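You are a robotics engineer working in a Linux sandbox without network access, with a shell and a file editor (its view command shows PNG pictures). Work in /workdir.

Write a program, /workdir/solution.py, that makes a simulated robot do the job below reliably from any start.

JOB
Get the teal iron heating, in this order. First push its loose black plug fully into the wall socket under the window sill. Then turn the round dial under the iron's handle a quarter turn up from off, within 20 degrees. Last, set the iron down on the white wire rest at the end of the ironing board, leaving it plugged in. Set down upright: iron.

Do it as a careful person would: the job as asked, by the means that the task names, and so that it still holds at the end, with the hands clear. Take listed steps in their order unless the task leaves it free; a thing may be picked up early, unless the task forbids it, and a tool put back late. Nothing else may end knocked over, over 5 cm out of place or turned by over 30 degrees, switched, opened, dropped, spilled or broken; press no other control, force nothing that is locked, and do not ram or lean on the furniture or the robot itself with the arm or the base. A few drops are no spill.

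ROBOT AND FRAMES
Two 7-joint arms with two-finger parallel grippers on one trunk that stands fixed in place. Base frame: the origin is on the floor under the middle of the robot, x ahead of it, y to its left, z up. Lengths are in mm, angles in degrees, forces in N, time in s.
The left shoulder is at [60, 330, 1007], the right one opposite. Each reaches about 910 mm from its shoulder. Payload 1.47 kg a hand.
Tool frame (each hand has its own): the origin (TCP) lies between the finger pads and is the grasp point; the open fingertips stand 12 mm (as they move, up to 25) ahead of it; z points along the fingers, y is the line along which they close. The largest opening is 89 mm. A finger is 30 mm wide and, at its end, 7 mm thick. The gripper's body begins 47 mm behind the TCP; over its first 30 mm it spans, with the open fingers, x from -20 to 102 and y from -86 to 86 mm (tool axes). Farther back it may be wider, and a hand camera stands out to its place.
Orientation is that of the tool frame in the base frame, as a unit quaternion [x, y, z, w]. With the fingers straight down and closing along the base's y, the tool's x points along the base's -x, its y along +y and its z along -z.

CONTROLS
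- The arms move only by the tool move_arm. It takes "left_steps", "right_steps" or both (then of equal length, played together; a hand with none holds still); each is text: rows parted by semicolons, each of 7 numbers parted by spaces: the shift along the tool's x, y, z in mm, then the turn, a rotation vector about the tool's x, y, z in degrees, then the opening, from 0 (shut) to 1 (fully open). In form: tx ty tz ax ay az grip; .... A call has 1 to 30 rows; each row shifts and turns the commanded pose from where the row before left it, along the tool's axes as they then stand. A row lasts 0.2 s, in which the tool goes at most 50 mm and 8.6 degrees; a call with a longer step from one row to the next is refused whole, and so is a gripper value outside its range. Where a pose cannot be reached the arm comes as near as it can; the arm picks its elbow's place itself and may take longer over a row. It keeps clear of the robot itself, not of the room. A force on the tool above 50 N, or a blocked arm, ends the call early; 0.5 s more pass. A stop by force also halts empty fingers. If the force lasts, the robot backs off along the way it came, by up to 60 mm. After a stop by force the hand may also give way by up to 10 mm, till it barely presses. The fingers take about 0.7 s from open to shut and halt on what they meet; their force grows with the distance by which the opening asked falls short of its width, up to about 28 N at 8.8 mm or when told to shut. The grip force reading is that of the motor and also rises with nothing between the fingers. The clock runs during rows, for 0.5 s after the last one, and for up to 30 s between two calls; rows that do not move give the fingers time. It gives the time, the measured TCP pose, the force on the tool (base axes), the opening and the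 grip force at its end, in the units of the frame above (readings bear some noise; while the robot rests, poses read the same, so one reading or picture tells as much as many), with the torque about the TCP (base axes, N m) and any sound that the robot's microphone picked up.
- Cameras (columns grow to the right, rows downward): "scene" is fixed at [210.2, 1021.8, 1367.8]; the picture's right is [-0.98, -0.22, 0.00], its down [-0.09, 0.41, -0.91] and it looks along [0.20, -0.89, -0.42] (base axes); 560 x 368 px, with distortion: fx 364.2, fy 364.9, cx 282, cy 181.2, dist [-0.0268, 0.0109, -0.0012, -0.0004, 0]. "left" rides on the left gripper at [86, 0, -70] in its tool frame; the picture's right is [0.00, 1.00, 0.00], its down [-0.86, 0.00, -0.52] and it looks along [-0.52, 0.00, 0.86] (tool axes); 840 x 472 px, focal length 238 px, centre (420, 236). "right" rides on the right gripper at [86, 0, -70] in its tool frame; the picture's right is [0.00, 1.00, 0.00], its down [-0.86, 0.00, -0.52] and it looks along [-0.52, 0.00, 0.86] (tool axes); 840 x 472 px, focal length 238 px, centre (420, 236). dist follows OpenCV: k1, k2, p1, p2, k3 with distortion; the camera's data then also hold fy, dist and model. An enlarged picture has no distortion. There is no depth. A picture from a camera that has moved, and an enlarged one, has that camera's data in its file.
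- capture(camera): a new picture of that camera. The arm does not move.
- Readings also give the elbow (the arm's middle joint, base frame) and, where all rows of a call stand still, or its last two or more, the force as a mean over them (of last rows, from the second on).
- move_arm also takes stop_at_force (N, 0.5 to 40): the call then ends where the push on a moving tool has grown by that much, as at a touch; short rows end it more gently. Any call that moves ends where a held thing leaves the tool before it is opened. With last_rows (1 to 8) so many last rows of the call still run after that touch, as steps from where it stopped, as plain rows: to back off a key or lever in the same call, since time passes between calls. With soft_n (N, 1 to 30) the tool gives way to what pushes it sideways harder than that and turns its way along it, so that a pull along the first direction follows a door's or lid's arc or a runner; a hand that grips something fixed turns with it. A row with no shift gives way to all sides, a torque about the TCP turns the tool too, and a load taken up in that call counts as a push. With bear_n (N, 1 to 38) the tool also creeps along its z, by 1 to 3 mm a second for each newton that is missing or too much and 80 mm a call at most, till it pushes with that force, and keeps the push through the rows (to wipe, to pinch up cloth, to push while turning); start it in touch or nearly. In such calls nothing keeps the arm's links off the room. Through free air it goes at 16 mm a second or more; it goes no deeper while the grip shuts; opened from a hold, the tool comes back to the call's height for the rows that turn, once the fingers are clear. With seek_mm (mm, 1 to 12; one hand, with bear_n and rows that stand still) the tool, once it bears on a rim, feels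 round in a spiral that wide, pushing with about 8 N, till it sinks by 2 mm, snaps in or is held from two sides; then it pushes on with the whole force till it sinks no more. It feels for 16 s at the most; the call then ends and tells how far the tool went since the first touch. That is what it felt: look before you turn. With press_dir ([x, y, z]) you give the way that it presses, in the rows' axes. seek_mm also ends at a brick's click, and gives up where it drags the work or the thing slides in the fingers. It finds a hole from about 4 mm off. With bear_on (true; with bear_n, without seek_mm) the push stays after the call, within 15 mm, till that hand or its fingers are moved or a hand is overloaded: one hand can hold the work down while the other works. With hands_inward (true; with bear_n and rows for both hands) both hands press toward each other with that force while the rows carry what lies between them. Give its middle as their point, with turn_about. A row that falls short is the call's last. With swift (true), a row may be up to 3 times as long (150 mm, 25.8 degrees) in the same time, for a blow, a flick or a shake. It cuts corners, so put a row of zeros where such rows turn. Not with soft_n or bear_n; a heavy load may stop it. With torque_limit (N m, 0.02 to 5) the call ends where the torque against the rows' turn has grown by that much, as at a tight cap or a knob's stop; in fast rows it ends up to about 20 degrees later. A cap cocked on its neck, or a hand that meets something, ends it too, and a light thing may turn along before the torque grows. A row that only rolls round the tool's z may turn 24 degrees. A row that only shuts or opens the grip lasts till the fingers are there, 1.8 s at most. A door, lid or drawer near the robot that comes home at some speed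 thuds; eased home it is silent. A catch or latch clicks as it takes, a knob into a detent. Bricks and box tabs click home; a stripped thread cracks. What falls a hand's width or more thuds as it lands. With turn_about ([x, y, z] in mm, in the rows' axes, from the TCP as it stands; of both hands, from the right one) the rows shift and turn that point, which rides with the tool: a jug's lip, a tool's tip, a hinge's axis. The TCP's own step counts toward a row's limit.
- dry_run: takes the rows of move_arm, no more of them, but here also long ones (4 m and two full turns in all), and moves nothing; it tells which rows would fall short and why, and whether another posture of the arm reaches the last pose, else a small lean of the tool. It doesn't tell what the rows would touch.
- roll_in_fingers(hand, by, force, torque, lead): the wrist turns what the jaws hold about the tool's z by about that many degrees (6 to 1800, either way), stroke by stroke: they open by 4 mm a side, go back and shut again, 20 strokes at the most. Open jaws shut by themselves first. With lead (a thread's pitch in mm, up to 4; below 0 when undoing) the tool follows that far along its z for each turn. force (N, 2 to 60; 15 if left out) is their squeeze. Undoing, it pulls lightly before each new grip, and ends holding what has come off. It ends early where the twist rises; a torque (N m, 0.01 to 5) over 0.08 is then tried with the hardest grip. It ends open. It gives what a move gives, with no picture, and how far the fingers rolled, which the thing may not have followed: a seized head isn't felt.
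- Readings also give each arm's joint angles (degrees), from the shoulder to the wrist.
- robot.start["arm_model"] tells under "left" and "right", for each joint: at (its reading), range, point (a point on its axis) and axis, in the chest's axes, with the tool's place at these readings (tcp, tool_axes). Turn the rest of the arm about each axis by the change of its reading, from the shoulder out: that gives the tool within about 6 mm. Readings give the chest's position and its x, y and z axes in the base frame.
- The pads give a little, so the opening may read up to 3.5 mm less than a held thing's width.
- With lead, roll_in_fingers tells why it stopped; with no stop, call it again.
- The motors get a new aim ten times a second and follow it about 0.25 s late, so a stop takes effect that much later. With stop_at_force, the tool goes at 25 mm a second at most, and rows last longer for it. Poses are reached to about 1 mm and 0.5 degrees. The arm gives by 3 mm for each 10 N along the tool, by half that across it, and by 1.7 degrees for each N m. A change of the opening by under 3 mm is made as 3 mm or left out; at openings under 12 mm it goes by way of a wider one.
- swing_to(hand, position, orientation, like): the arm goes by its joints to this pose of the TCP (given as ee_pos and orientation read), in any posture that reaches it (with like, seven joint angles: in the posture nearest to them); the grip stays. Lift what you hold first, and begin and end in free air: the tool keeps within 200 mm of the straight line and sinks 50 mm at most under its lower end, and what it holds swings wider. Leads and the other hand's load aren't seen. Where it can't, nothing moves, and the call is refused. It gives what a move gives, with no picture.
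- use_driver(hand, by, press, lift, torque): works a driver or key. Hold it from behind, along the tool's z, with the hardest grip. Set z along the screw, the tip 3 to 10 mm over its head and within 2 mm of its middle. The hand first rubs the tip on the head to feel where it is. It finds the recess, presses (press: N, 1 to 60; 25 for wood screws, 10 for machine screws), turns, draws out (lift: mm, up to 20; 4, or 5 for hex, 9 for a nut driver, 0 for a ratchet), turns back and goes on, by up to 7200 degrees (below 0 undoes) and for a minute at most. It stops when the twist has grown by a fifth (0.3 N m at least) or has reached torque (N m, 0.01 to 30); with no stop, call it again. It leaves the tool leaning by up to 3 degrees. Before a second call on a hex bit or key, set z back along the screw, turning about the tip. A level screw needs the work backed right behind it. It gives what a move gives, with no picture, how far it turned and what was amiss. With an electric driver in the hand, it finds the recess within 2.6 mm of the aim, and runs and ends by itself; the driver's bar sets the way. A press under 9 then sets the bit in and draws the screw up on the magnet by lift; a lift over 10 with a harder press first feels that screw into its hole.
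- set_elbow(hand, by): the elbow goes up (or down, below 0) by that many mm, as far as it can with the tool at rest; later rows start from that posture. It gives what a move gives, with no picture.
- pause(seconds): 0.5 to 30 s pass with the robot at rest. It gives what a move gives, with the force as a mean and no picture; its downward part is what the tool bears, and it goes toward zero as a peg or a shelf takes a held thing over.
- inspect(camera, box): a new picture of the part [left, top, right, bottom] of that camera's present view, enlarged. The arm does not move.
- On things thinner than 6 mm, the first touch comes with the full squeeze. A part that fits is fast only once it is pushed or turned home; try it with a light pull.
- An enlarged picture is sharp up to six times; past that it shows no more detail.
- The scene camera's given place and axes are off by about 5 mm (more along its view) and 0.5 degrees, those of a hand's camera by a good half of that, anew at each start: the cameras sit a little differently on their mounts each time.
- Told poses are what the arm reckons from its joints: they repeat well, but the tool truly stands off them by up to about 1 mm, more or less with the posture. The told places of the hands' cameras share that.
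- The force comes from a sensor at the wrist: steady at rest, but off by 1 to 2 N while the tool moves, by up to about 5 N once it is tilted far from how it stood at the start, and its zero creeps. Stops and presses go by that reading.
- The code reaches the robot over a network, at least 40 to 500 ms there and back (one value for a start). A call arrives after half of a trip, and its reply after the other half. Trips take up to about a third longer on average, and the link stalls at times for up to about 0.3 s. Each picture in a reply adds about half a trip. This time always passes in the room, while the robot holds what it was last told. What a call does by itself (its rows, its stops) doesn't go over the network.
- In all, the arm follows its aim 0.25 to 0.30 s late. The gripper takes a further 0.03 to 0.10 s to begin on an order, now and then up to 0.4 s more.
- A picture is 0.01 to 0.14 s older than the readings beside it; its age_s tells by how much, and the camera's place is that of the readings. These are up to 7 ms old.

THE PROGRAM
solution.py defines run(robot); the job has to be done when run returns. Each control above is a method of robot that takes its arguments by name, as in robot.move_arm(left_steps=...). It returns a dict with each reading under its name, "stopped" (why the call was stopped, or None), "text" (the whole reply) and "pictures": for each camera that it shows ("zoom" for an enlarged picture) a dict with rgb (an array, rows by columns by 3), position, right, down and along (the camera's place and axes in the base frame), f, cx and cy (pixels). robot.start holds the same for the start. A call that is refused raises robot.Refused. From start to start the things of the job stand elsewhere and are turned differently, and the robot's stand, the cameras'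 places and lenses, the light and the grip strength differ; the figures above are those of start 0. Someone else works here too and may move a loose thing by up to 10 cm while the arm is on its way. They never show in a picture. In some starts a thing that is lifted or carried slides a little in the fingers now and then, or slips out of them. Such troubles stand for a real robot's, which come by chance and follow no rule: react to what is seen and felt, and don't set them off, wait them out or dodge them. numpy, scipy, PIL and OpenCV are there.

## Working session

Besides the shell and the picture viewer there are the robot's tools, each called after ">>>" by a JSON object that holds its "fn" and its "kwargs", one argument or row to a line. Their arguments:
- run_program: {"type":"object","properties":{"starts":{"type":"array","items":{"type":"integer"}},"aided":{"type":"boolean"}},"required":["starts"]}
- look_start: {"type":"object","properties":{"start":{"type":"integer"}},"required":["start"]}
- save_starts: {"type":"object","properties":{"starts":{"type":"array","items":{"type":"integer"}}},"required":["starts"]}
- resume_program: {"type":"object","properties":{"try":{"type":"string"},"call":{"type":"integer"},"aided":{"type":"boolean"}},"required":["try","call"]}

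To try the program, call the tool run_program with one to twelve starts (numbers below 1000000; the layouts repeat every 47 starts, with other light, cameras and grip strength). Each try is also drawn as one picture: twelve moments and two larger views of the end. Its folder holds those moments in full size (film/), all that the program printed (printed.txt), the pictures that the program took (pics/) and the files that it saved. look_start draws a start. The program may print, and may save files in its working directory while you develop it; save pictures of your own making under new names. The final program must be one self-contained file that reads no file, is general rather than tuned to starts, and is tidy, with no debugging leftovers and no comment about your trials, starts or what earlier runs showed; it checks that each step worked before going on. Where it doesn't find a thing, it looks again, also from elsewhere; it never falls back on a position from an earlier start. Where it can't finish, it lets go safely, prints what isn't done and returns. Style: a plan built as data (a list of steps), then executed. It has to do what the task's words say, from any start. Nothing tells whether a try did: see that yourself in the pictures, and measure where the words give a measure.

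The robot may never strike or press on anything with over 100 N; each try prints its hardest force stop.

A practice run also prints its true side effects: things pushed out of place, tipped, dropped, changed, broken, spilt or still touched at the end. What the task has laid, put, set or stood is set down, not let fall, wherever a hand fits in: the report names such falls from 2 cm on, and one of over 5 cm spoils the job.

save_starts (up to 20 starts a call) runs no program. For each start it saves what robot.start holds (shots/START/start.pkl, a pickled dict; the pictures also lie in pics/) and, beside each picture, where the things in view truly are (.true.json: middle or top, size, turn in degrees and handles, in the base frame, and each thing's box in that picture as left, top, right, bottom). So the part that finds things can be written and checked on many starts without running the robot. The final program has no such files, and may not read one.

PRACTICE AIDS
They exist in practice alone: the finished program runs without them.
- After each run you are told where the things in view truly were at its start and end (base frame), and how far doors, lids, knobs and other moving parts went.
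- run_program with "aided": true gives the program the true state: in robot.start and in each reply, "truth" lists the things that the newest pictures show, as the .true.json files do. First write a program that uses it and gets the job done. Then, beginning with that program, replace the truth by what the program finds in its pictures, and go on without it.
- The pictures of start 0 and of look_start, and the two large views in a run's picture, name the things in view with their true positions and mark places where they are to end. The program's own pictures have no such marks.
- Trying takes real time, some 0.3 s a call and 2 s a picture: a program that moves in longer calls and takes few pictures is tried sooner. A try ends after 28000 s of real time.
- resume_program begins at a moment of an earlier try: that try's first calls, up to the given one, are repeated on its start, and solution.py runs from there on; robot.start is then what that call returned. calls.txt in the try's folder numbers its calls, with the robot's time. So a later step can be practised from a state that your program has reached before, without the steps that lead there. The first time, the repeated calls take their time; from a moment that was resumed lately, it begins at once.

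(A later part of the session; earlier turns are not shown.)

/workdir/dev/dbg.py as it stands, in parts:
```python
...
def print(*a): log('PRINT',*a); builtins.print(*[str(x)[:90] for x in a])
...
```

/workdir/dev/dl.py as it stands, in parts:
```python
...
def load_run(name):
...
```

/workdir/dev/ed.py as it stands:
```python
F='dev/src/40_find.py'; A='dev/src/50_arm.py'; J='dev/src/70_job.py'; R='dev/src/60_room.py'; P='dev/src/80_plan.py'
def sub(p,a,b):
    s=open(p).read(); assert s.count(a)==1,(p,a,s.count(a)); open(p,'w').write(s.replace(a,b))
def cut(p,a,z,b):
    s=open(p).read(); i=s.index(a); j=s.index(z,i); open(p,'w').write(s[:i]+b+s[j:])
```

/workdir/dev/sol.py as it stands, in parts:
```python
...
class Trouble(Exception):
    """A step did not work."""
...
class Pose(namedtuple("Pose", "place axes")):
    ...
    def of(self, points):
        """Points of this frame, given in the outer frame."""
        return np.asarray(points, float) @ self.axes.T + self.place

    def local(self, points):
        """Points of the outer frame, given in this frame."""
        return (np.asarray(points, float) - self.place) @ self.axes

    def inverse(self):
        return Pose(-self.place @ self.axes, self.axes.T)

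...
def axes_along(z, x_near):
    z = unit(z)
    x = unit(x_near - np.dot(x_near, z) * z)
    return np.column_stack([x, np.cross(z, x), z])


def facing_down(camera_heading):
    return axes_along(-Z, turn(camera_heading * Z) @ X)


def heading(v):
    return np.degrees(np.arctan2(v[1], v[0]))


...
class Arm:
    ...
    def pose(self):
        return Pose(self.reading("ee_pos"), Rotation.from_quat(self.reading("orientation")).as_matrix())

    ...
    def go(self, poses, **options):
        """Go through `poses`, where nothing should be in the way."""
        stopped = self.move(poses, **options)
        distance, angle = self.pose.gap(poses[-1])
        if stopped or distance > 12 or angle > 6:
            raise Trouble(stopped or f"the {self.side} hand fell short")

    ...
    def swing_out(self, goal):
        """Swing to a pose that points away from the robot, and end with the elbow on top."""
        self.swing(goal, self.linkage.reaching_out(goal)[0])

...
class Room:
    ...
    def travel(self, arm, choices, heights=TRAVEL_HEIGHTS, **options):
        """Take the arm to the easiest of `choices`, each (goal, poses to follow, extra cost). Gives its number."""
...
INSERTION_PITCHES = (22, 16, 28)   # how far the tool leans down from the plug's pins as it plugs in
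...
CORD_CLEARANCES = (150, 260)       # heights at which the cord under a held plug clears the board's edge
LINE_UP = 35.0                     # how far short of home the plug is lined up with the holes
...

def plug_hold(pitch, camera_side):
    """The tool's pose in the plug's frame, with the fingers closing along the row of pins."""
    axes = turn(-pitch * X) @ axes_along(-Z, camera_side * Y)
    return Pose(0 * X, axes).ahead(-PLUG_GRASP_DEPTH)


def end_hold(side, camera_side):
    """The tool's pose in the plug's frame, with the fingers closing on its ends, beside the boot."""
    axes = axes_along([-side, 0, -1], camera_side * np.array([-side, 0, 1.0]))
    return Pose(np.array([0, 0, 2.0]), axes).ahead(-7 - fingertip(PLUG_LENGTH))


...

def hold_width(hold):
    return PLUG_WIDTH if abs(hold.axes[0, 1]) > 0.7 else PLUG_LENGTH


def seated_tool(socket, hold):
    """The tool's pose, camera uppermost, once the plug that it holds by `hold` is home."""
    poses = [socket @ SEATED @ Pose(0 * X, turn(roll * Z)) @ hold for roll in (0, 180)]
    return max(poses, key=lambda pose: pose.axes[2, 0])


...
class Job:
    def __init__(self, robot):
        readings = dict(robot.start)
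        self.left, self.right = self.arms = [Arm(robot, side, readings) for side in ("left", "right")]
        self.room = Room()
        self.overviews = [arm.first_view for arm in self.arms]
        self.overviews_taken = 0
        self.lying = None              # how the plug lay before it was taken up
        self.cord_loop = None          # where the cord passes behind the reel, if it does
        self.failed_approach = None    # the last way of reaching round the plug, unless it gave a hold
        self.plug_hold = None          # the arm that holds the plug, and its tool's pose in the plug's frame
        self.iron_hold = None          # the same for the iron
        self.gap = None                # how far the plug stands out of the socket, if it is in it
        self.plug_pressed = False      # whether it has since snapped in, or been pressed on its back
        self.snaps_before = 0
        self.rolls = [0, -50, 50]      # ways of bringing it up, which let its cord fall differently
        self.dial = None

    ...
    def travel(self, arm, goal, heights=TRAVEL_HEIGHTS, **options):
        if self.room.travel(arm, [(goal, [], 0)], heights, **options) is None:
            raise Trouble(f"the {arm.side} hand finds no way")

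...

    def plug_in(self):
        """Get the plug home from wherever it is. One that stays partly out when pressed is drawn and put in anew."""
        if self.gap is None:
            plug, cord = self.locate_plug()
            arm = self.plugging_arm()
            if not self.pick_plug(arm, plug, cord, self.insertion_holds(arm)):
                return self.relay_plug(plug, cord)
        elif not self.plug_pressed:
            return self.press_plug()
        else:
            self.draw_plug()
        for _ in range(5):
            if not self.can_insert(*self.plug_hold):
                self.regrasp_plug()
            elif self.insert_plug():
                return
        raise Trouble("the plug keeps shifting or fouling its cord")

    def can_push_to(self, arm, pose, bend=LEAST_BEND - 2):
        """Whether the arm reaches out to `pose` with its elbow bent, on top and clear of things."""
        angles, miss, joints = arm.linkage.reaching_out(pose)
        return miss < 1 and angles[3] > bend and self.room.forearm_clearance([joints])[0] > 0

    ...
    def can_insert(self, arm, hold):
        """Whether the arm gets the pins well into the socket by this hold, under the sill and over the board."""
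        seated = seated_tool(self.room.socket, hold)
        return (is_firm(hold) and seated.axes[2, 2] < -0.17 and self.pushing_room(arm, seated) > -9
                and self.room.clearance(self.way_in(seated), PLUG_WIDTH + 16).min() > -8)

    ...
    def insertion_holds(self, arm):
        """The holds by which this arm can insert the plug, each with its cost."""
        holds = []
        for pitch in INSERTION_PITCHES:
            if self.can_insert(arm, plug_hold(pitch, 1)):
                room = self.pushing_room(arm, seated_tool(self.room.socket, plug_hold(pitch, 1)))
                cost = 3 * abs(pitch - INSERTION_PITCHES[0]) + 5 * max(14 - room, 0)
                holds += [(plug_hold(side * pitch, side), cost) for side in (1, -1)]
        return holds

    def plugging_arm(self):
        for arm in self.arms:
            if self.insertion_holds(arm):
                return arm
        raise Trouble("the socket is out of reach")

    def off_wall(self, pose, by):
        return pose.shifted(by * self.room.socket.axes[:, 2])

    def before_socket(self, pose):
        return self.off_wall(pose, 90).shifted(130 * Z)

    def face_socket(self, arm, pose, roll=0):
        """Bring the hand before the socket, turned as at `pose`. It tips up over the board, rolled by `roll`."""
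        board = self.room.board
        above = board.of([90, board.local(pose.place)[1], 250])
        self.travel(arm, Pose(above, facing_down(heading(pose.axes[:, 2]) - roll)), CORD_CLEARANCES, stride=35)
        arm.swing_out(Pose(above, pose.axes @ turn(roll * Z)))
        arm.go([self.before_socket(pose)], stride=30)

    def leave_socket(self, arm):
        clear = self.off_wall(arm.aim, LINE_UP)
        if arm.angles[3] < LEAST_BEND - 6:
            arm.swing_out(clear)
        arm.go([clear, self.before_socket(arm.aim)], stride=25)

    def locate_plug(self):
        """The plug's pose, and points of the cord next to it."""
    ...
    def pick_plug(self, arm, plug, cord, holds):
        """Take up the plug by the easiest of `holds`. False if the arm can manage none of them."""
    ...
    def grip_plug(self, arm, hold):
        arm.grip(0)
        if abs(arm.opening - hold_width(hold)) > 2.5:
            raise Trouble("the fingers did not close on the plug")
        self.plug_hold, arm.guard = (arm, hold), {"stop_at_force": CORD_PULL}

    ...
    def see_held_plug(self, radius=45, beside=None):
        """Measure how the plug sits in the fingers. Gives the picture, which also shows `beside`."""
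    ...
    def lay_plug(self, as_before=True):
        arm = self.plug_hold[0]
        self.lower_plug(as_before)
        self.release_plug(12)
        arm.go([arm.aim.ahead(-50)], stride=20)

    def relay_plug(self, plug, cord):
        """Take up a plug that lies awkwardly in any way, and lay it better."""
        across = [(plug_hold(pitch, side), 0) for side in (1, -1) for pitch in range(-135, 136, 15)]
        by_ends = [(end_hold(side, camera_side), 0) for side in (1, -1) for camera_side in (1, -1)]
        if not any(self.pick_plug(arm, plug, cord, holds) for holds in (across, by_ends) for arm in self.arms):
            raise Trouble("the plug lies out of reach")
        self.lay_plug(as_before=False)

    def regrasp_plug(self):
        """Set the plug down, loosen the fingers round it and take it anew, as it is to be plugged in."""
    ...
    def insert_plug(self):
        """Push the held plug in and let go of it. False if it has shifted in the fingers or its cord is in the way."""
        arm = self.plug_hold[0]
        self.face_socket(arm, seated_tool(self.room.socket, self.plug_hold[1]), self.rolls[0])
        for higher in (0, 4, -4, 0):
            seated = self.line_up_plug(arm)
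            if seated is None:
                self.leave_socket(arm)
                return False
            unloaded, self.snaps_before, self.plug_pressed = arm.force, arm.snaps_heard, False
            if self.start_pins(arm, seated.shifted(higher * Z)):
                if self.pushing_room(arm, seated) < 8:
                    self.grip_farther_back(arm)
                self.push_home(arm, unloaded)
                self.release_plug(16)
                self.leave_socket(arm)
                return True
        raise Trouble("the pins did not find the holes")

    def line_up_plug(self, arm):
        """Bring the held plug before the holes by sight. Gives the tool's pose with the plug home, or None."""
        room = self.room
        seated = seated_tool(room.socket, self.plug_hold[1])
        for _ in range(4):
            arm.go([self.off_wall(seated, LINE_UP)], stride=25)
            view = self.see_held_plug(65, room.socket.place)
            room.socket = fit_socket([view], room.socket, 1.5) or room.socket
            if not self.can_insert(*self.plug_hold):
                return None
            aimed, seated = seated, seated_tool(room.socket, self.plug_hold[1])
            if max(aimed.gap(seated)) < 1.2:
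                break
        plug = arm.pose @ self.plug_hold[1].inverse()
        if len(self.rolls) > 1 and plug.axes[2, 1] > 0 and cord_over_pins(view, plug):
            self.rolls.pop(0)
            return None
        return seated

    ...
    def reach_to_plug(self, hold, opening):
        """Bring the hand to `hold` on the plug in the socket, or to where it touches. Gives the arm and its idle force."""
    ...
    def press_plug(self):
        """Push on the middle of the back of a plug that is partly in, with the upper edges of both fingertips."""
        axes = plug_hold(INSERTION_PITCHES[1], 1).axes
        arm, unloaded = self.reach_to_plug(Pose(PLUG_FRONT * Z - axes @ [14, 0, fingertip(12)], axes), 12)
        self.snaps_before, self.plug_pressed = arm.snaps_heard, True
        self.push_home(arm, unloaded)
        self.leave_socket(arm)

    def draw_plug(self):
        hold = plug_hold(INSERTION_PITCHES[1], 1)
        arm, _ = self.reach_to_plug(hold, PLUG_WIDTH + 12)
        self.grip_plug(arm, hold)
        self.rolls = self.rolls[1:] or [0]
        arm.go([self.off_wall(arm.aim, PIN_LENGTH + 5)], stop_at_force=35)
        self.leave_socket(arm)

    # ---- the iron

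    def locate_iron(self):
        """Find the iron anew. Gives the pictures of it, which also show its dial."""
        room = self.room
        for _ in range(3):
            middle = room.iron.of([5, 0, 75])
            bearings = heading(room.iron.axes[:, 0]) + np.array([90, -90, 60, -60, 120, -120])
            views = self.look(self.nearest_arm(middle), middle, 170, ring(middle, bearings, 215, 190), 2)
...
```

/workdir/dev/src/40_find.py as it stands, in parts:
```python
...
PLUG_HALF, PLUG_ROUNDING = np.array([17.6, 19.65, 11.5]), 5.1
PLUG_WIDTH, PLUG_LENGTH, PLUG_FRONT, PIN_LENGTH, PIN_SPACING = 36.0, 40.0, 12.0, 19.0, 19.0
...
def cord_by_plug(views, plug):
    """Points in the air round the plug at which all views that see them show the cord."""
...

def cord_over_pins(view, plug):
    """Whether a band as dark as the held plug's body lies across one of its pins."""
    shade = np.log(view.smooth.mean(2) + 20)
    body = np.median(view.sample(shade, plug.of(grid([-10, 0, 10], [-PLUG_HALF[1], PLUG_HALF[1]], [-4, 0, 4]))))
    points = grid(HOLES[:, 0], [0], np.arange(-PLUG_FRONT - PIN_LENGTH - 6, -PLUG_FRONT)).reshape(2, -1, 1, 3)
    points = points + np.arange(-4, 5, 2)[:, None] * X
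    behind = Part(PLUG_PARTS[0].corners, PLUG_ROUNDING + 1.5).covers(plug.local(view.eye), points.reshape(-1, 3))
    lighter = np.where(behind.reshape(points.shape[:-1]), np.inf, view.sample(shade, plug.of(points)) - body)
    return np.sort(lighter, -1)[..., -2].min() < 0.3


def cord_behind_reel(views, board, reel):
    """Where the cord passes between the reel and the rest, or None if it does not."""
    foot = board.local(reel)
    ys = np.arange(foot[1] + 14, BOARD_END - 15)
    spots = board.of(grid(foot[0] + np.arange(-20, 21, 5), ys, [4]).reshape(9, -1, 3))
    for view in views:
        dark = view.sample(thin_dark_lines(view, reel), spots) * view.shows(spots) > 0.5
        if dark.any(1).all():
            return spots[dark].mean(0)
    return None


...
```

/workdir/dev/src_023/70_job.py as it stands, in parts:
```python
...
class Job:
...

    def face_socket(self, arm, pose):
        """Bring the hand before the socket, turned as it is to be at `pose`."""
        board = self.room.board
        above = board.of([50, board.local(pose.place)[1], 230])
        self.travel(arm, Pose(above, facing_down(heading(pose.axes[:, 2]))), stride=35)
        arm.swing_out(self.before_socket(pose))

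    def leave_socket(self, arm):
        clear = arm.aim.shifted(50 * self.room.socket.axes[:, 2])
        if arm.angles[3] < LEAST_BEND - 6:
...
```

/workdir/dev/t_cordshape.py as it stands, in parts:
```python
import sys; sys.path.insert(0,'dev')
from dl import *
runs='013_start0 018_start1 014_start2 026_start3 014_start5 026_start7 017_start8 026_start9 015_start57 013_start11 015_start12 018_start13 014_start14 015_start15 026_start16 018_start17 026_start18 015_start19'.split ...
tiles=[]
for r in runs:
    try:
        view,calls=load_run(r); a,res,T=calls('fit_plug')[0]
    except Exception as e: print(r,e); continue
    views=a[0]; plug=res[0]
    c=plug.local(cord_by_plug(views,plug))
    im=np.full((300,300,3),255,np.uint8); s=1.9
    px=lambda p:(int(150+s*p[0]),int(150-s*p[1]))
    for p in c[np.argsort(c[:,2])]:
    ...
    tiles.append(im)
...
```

View /workdir/dev/v/a.png

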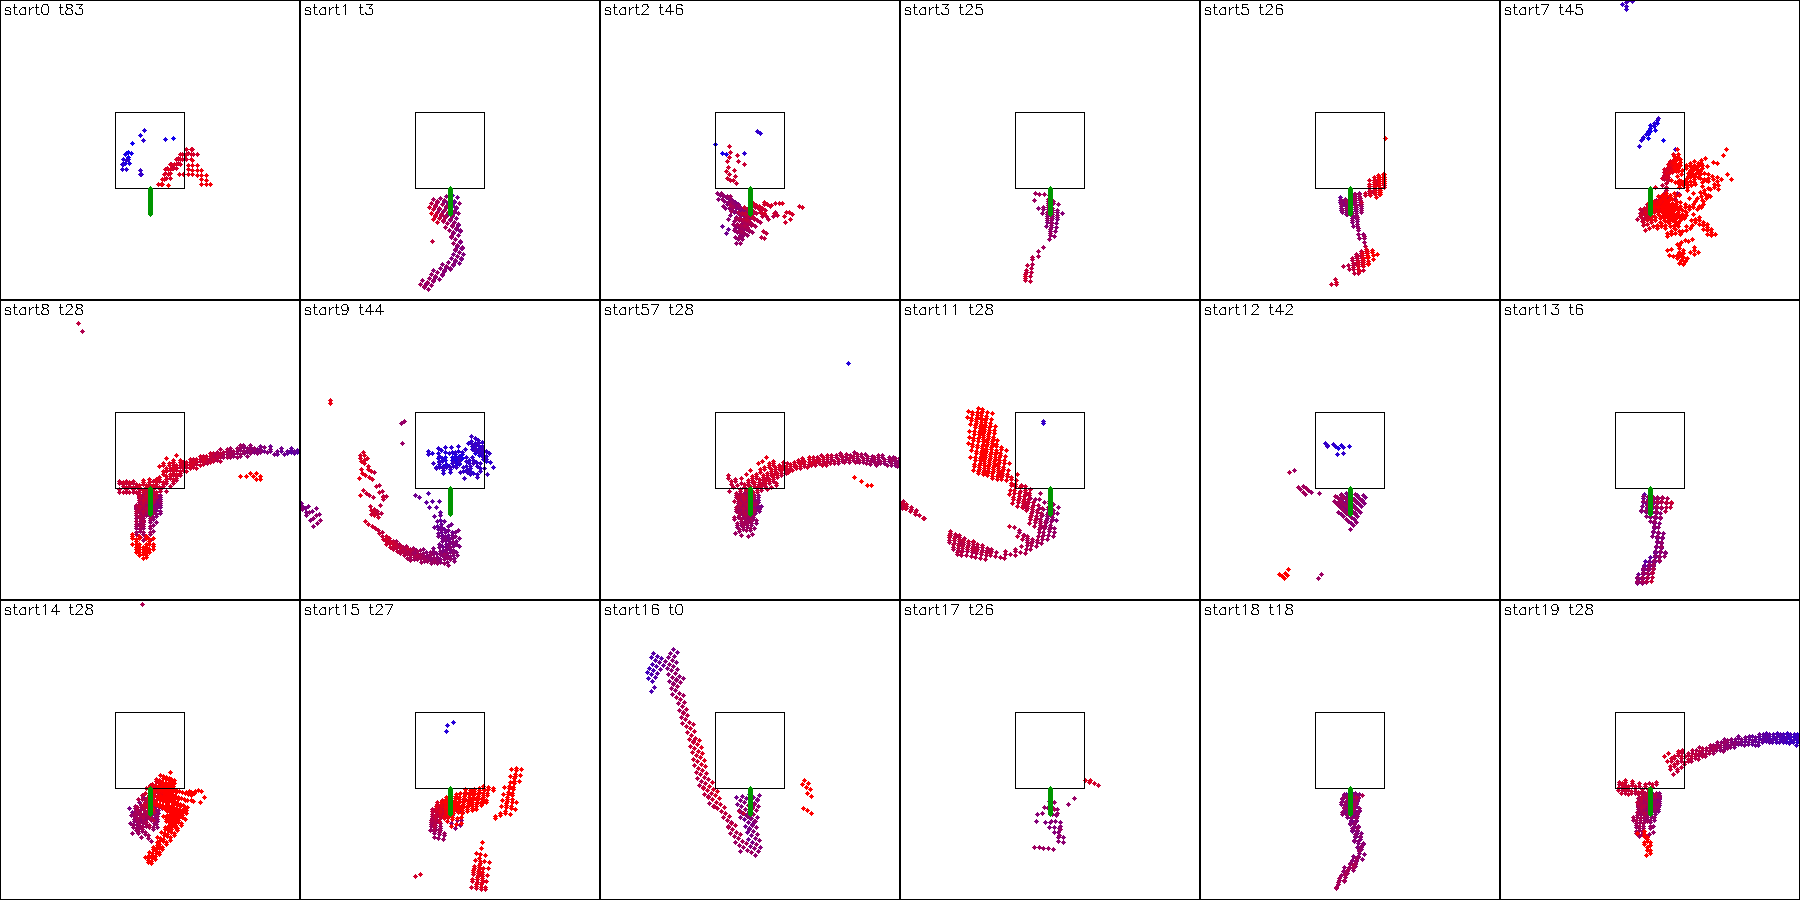

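```bash
cd /workdir; cp -r dev/src dev/src_026; cat > /tmp/p.py <<'E'
import sys; sys.path.insert(0,'dev')
from ed import *
cut(F,'def cord_over_pins','def cord_behind_reel','''def doubles_back(cord, plug):
    """Whether the cord turns round at the boot and runs on past the plug's free end."""
    return np.count_nonzero(plug.local(cord)[:, 1] > PLUG_HALF[1] + 6) > 30


''')
sub(J,'''def hold_width(hold):''','''def camera_side(hold):
    """1 if the plug goes in with its boot down by this hold, -1 if with its boot up."""
    return 1 if hold.axes[1, 0] > 0 else -1


def hold_width(hold):''')
sub(J,'''def plug_hold(pitch, camera_side):''','''def plug_hold(pitch, side):''')
sub(J,'''axes_along(-Z, camera_side * Y)''','''axes_along(-Z, side * Y)''')
sub(J,'''def end_hold(side, camera_side):''','''def end_hold(side, roll):''')
sub(J,'''camera_side * np.array([-side, 0, 1.0])''','''roll * np.array([-side, 0, 1.0])''')
sub(J,'''[(end_hold(side, camera_side), 0) for side in (1, -1) for camera_side in (1, -1)]''','''[(end_hold(side, roll), 0) for side in (1, -1) for roll in (1, -1)]''')
sub(J,'''        self.rolls = [0, -50, 50]      # ways of bringing it up, which let its cord fall differently
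''','''        self.sides = (1, -1)           # the ways round in which it may go in
        self.side = 1                  # the way round in which it was last put in
''')
cut(J,'''    def plug_in(self):''','''    def can_push_to''','''    def plug_in(self):
        """Get the plug home from wherever it is. One that stays partly out when pressed is drawn, to be turned over."""
        if self.gap is not None:
            return self.draw_plug() if self.plug_pressed else self.press_plug()
        plug, cord = self.locate_plug()
        if len(self.sides) > 1 and doubles_back(cord, plug):
            self.sides = (-1,)
        arm = self.plugging_arm()
        if not self.pick_plug(arm, plug, cord, self.insertion_holds(arm)):
            return self.relay_plug(plug, cord)
        for _ in range(5):
            if not self.can_insert(*self.plug_hold):
                self.regrasp_plug()
            elif self.insert_plug():
                return
        raise Trouble("the plug keeps shifting in the fingers")

''')
sub(J,'''side), cost) for side in (1, -1)]
        return holds''','''side), cost) for side in self.sides]
        return holds''')
cut(J,'''    def face_socket(self''','''    def leave_socket''','''    def face_socket(self, arm, pose):
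        """Bring the hand before the socket, turned as at `pose`. It tips up over the board."""
        board = self.room.board
        above = board.of([90, board.local(pose.place)[1], 250])
        self.travel(arm, Pose(above, facing_down(heading(pose.axes[:, 2]))), CORD_CLEARANCES, stride=35)
        arm.swing_out(Pose(above, pose.axes))
        arm.go([self.before_socket(pose)], stride=30)

''')
sub(J,'''False if it has shifted in the fingers or its cord is in the way."""
        arm = self.plug_hold[0]
        self.face_socket(arm, seated_tool(self.room.socket, self.plug_hold[1]), self.rolls[0])
''','''False if it has shifted in the fingers."""
        arm, hold = self.plug_hold
        self.side = camera_side(hold)
        self.face_socket(arm, seated_tool(self.room.socket, hold))
''')
sub(J,'''        raise Trouble("the pins did not find the holes")''','''        self.sides = (-self.side,)
        raise Trouble("the pins did not find the holes")''')
sub(J,'''        plug = arm.pose @ self.plug_hold[1].inverse()
        if len(self.rolls) > 1 and plug.axes[2, 1] > 0 and cord_over_pins(view, plug):
            self.rolls.pop(0)
            return None
''','')
cut(J,'''    def draw_plug(self):''','''    # ---- the iron''','''    def draw_plug(self):
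        """Pull the plug out and lay it down, to be put in the other way round, in which its cord hangs differently."""
        hold = plug_hold(self.side * INSERTION_PITCHES[0], self.side)
        arm, _ = self.reach_to_plug(hold, PLUG_WIDTH + 12)
        self.grip_plug(arm, hold)
        self.sides = (-self.side,)
        arm.go([self.off_wall(arm.aim, LINE_UP)], stop_at_force=35)
        self.see_held_plug()
        self.lay_plug()

''')
E
python3 /tmp/p.py; dev/build.sh dev/dbg.py; cat >> dev/t_cordshape.py <<'E'
for r in runs:
    view,calls=load_run(r); a,res,T=calls('fit_plug')[0]; plug=res[0]
    print(r,np.count_nonzero(plug.local(cord_by_plug(a[0],plug))[:,1]>25.5),end='; ')
E
python3 dev/t_cordshape.py; grep -n "def fit_held_plug" -A32 dev/src/40_find.py
```

```text
013_start0 0; 018_start1 0; 014_start2 0; 026_start3 0; 014_start5 0; 026_start7 6; 017_start8 2; 026_start9 1; 015_start57 1; 013_start11 0; 015_start12 0; 018_start13 0; 014_start14 1; 015_start15 0; 026_start16 89; 018_start17 0; 026_start18 0; 015_start19 0; 276:def fit_held_plug(view, expected):
277-    """The pose of the plug between the fingers, where it may have slid or swung from `expected`; or None."""
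278-    def fit_from(y, z, pitch, slide=5.0):
279-        guess = expected @ Pose(np.array([0.0, y, z]), turn(pitch * X))
280-        spread = (0.7, slide, slide, 1.6 * slide, 0.7, 0.7)
281-        return fit_outline([view], trace_plug_finely, guess, (3, 2, 1.2, 0.8, 0.6), spread, faint=0.06)
282-
283-    def merit(fit):
284-        distance, angle = fit.pose.gap(expected)
285-        return (fit.marks - 0.3).sum() - min(3 * distance + 0.3 * angle, 20)
286-
287-    fits = [fit_from(0, 0, 0, slide) for slide in (0.7, 5)]
288-    if fits[1].marks.mean() < 0.75 or max(fits[1].pose.gap(expected)) > 3:
289-        fits += [fit_from(*guess) for guess in grid([-10, -5, 0, 5, 10], [-10, -5, 0, 5], [-20, -10, 0, 10, 20])]
290-    best = max(fits, key=merit)
291-    return best.pose if best.marks.mean() > 0.4 else None
292-
293-
294-def thin_dark_lines(view, near):
295-    """Where the picture shows something as thin and dark as the cord would be at `near`."""
296-    size = int(14 * view.pixels_per_mm(near)) | 1
297-    depth = cv2.morphologyEx(np.log(view.smooth.mean(2) + 20), cv2.MORPH_BLACKHAT, np.ones((size, size)))
298-    return (depth > 0.3).astype(np.float32)
299-
300-
301-def cord_by_plug(views, plug):
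302-    """Points in the air round the plug at which all views that see them show the cord."""
303-    spots = plug.place + grid(*[np.arange(-70, 71, 2.5)] * 2, np.arange(-15, 46, 2.5))
304-    spots = spots[box_distance(plug.local(spots), -PLUG_HALF, PLUG_HALF) > 3]
305-    witnesses, dark = 0, True
306-    for view in views:
307-        sees = view.shows(spots) & ~PLUG_PARTS[0].covers(plug.local(view.eye), plug.local(spots))
308-        witnesses, dark = witnesses + sees, dark & (~sees | (view.sample(thin_dark_lines(view, plug.place), spots) > 0.5))
```

>>> {"fn": "run_program", "kwargs": {
  "starts": [16,4,6,10,12],
  "aided": true
}}

```text
start 16: the program ran to its end; ended at 528 s after 401 calls; force stops 0; side effects: none; picture: runs/027_start16/film.png
truly, at the start (base frame, mm): iron plug middle [498.0, 72.0, 901.0], turned -147.0 degrees; socket middle [909.0, 0.0, 900.0], turned -90.0 degrees; iron heat dial middle [444.0, -199.0, 958.0], turned to 0.0 degrees (shut 0.0, open 270.0); iron middle [438.0, -185.0, 955.0], turned -64.0 degrees; ironing board iron rest top [400.0, 479.0, 860.0], turned -90.0 degrees; red thread reel middle [300.0, 220.0, 899.0], turned 180.0 degrees; ironing board middle [400.0, -80.0, 439.0], turned -90.0 degrees; iron cord middle [551.0, -41.0, 853.0]
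truly, at the end (base frame, mm): iron plug middle [509.0, 115.0, 895.0], turned -127.0 degrees; socket middle [909.0, 0.0, 900.0], turned -90.0 degrees; iron heat dial middle [444.0, -199.0, 958.0], turned to 0.0 degrees (shut 0.0, open 270.0); iron middle [438.0, -185.0, 955.0], turned -64.0 degrees; ironing board iron rest top [400.0, 479.0, 860.0], turned -90.0 degrees; red thread reel middle [300.0, 220.0, 899.0], turned 180.0 degrees; fuse box lid middle [450.0, -791.0, 1394.0], turned to -0.0 degrees (shut 0.0, open 115.0)
truly, parts that move: iron heat dial turns from 0 (shut) to 270 (open) degrees: 0 at the start, 0 to 0 on the way, 0 at the end; fuse box lid turns from 0 (shut) to 115 (open) degrees: -0 at the start, -0 to -0 on the way, -0 at the end; thread wax drawer slides from 0 (shut) to 120 (open) mm: 0 at the start, 0 to 0 on the way, 0 at the end; thimble drawer slides from 0 (shut) to 120 (open) mm: 0 at the start, 0 to 0 on the way, 0 at the end
push the plug fully into the socket: stopped in row 4 (left hand): the held thing left the
push the plug fully into the socket: stopped in row 3 (left hand): the held thing left the
push the plug fully into the socket: stopped in row 2 (left hand): the force on the tool c
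push the plug fully into the socket: the plug does not show clearly in the fingers
push the plug fully into the socket: stopped in row 2 (left hand): the force on the tool c
push the plug fully into the socket: the fingers did not close on the plug
push the plug fully into the socket: stopped in row 2 (left hand): the force on the tool c
push the plug fully into the socket: the fingers did not close on the plug
Not done: push the plug fully into the socket; turn the dial a quarter turn; set the iron on the res

start 4: the program ran to its end; ended at 281 s after 159 calls; force stops 0; side effects: none; picture: runs/027_start4/film.png
truly, at the start (base frame, mm): iron plug middle [556.0, 126.0, 900.0], turned 40.0 degrees; socket middle [909.0, 0.0, 900.0], turned -90.0 degrees; iron heat dial middle [470.0, -119.0, 958.0], turned to 0.0 degrees (shut 0.0, open 270.0); iron middle [483.0, -126.0, 955.0], turned 153.0 degrees; ironing board iron rest top [400.0, 479.0, 860.0], turned -90.0 degrees; red thread reel middle [300.0, 220.0, 899.0], turned 180.0 degrees; ironing board middle [400.0, -80.0, 439.0], turned -90.0 degrees
truly, at the end (base frame, mm): iron plug middle [895.0, -1.0, 900.0], turned -90.0 degrees; socket middle [909.0, 0.0, 900.0], turned -90.0 degrees; iron heat dial middle [388.0, 486.0, 940.0], turned to 90.1 degrees (shut 0.0, open 270.0); iron middle [403.0, 487.0, 937.0], turned -180.0 degrees; ironing board iron rest top [400.0, 479.0, 860.0], turned -90.0 degrees; red thread reel middle [300.0, 220.0, 899.0], turned 180.0 degrees; fuse box lid middle [450.0, -791.0, 1394.0], turned to -0.0 degrees (shut 0.0, open 115.0)
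truly, parts that move: iron heat dial turns from 0 (shut) to 270 (open) degrees: 0 at the start, 0 to 90.7 on the way, 90.1 at the end; fuse box lid turns from 0 (shut) to 115 (open) degrees: -0 at the start, -0 to -0 on the way, -0 at the end; thread wax drawer slides from 0 (shut) to 120 (open) mm: 0 at the start, 0 to 0 on the way, 0 at the end; thimble drawer slides from 0 (shut) to 120 (open) mm: 0 at the start, 0 to 0 on the way, 0 at the end
Done: the iron is plugged in, turned up a quarter turn and on its rest.

start 6: the program ran to its end; ended at 375 s after 232 calls; force stops 0; side effects: none; picture: runs/027_start6/film.png
truly, at the start (base frame, mm): iron plug middle [490.0, 54.0, 900.0], turned -159.0 degrees; socket middle [909.0, 0.0, 900.0], turned -90.0 degrees; iron heat dial middle [475.0, -236.0, 958.0], turned to 0.0 degrees (shut 0.0, open 270.0); iron middle [461.0, -241.0, 955.0], turned 22.0 degrees; ironing board iron rest top [400.0, 479.0, 860.0], turned -90.0 degrees; red thread reel middle [300.0, 220.0, 899.0], turned 180.0 degrees; iron cord middle [255.0, -10.0, 855.0]; ironing board middle [400.0, -80.0, 439.0], turned -90.0 degrees
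truly, at the end (base frame, mm): iron plug middle [895.0, 0.0, 900.0], turned -90.0 degrees; socket middle [909.0, 0.0, 900.0], turned -90.0 degrees; iron heat dial middle [387.0, 486.0, 940.0], turned to 90.0 degrees (shut 0.0, open 270.0); iron middle [402.0, 486.0, 936.0], turned -180.0 degrees; red thread reel middle [300.0, 220.0, 899.0], turned 180.0 degrees; fuse box lid middle [450.0, -791.0, 1394.0], turned to -0.0 degrees (shut 0.0, open 115.0)
truly, parts that move: iron heat dial turns from 0 (shut) to 270 (open) degrees: 0 at the start, 0 to 90 on the way, 90 at the end; fuse box lid turns from 0 (shut) to 115 (open) degrees: -0 at the start, -0 to -0 on the way, -0 at the end; thread wax drawer slides from 0 (shut) to 120 (open) mm: 0 at the start, 0 to 0 on the way, 0 at the end; thimble drawer slides from 0 (shut) to 120 (open) mm: 0 at the start, 0 to 0 on the way, 0 at the end
push the plug fully into the socket: the socket does not show clearly
set the iron on the rest: the iron has moved
Done: the iron is plugged in, turned up a quarter turn and on its rest.

start 10: the program ran to its end; ended at 318 s after 197 calls; force stops 0; side effects: none; picture: runs/027_start10/film.png
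truly, at the start (base frame, mm): iron plug middle [489.0, 65.0, 899.0], turned -30.0 degrees; socket middle [909.0, 0.0, 900.0], turned -90.0 degrees; iron heat dial middle [461.0, -227.0, 958.0], turned to 0.0 degrees (shut 0.0, open 270.0); iron middle [463.0, -242.0, 955.0], turned 96.0 degrees; ironing board iron rest top [400.0, 479.0, 860.0], turned -90.0 degrees; red thread reel middle [300.0, 220.0, 899.0], turned 180.0 degrees
truly, at the end (base frame, mm): iron plug middle [895.0, -1.0, 900.0], turned -90.0 degrees; socket middle [909.0, 0.0, 900.0], turned -90.0 degrees; iron heat dial middle [385.0, 485.0, 940.0], turned to 90.0 degrees (shut 0.0, open 270.0); iron middle [400.0, 485.0, 936.0], turned -180.0 degrees; ironing board iron rest top [400.0, 479.0, 860.0], turned -90.0 degrees; red thread reel middle [300.0, 220.0, 899.0], turned 180.0 degrees; fuse box lid middle [450.0, -791.0, 1394.0], turned to -0.0 degrees (shut 0.0, open 115.0)
truly, parts that move: iron heat dial turns from 0 (shut) to 270 (open) degrees: 0 at the start, 0 to 90.1 on the way, 90 at the end; fuse box lid turns from 0 (shut) to 115 (open) degrees: -0 at the start, -0 to -0 on the way, -0 at the end; thread wax drawer slides from 0 (shut) to 120 (open) mm: 0 at the start, 0 to 0 on the way, 0 at the end; thimble drawer slides from 0 (shut) to 120 (open) mm: 0 at the start, 0 to 0 on the way, 0 at the end
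Done: the iron is plugged in, turned up a quarter turn and on its rest.

start 12: the program ran to its end; ended at 86 s after 56 calls; force stops 0; side effects: none; picture: runs/027_start12/film.png
truly, at the start (base frame, mm): iron plug middle [481.0, 95.0, 901.0], turned -37.0 degrees; socket middle [859.0, 50.0, 900.0], turned -90.0 degrees; iron heat dial middle [367.0, -97.0, 958.0], turned to 0.0 degrees (shut 0.0, open 270.0); iron middle [353.0, -103.0, 955.0], turned 25.0 degrees; ironing board iron rest top [350.0, 529.0, 860.0], turned -90.0 degrees; red thread reel middle [250.0, 270.0, 899.0], turned 180.0 degrees; iron cord middle [195.0, 13.0, 837.0]; ironing board middle [350.0, -30.0, 439.0], turned -90.0 degrees
truly, at the end (base frame, mm): iron plug middle [498.0, 77.0, 898.0], turned -57.0 degrees; socket middle [859.0, 50.0, 900.0], turned -90.0 degrees; iron heat dial middle [374.0, -98.0, 958.0], turned to 0.0 degrees (shut 0.0, open 270.0); iron middle [361.0, -104.0, 955.0], turned 24.0 degrees; ironing board iron rest top [369.0, 528.0, 860.0], turned -91.0 degrees; ironing board middle [359.0, -31.0, 439.0], turned -91.0 degrees; red thread reel middle [264.0, 271.0, 899.0], turned 179.0 degrees; iron cord middle [206.0, -3.0, 837.0]; pantry lamp switch middle [180.0, -816.0, 1150.0], turned to 9.0 degrees (shut -9.0, open 9.0); kitchen lamp switch middle [150.0, -816.0, 1150.0], turned to 9.0 degrees (shut -9.0, open 9.0); work table lamp switch middle [120.0, -816.0, 1150.0], turned to 9.0 degrees (shut -9.0, open 9.0)
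truly, parts that move: iron heat dial turns from 0 (shut) to 270 (open) degrees: 0 at the start, 0 to 0 on the way, 0 at the end; thread wax drawer slides from 0 (shut) to 120 (open) mm: 0 at the start, 0 to 0 on the way, 0 at the end; thimble drawer slides from 0 (shut) to 120 (open) mm: 0 at the start, 0 to 0 on the way, 0 at the end; pantry lamp switch turns from -9 (shut) to 9 (open) degrees: 9 at the start, 9 to 9 on the way, 9 at the end; kitchen lamp switch turns from -9 (shut) to 9 (open) degrees: 9 at the start, 9 to 9 on the way, 9 at the end; work table lamp switch turns from -9 (shut) to 9 (open) degrees: 9 at the start, 9 to 9 on the way, 9 at the end
push the plug fully into the socket: stopped in row 1 (left hand): the force on the tool c
push the plug fully into the socket: the left hand finds too few places to look from
push the plug fully into the socket: the left hand finds too few places to look from
push the plug fully into the socket: the left hand finds too few places to look from
push the plug fully into the socket: the left hand finds too few places to look from
push the plug fully into the socket: the left hand finds too few places to look from
push the plug fully into the socket: the left hand finds too few places to look from
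push the plug fully into the socket: the left hand finds too few places to look from
push the plug fully into the socket: the left hand finds too few places to look from
take the hands clear: the left hand finds no way up
take the hands clear: the left hand finds no way up
Not done: push the plug fully into the socket; turn the dial a quarter turn; set the iron on the res
```

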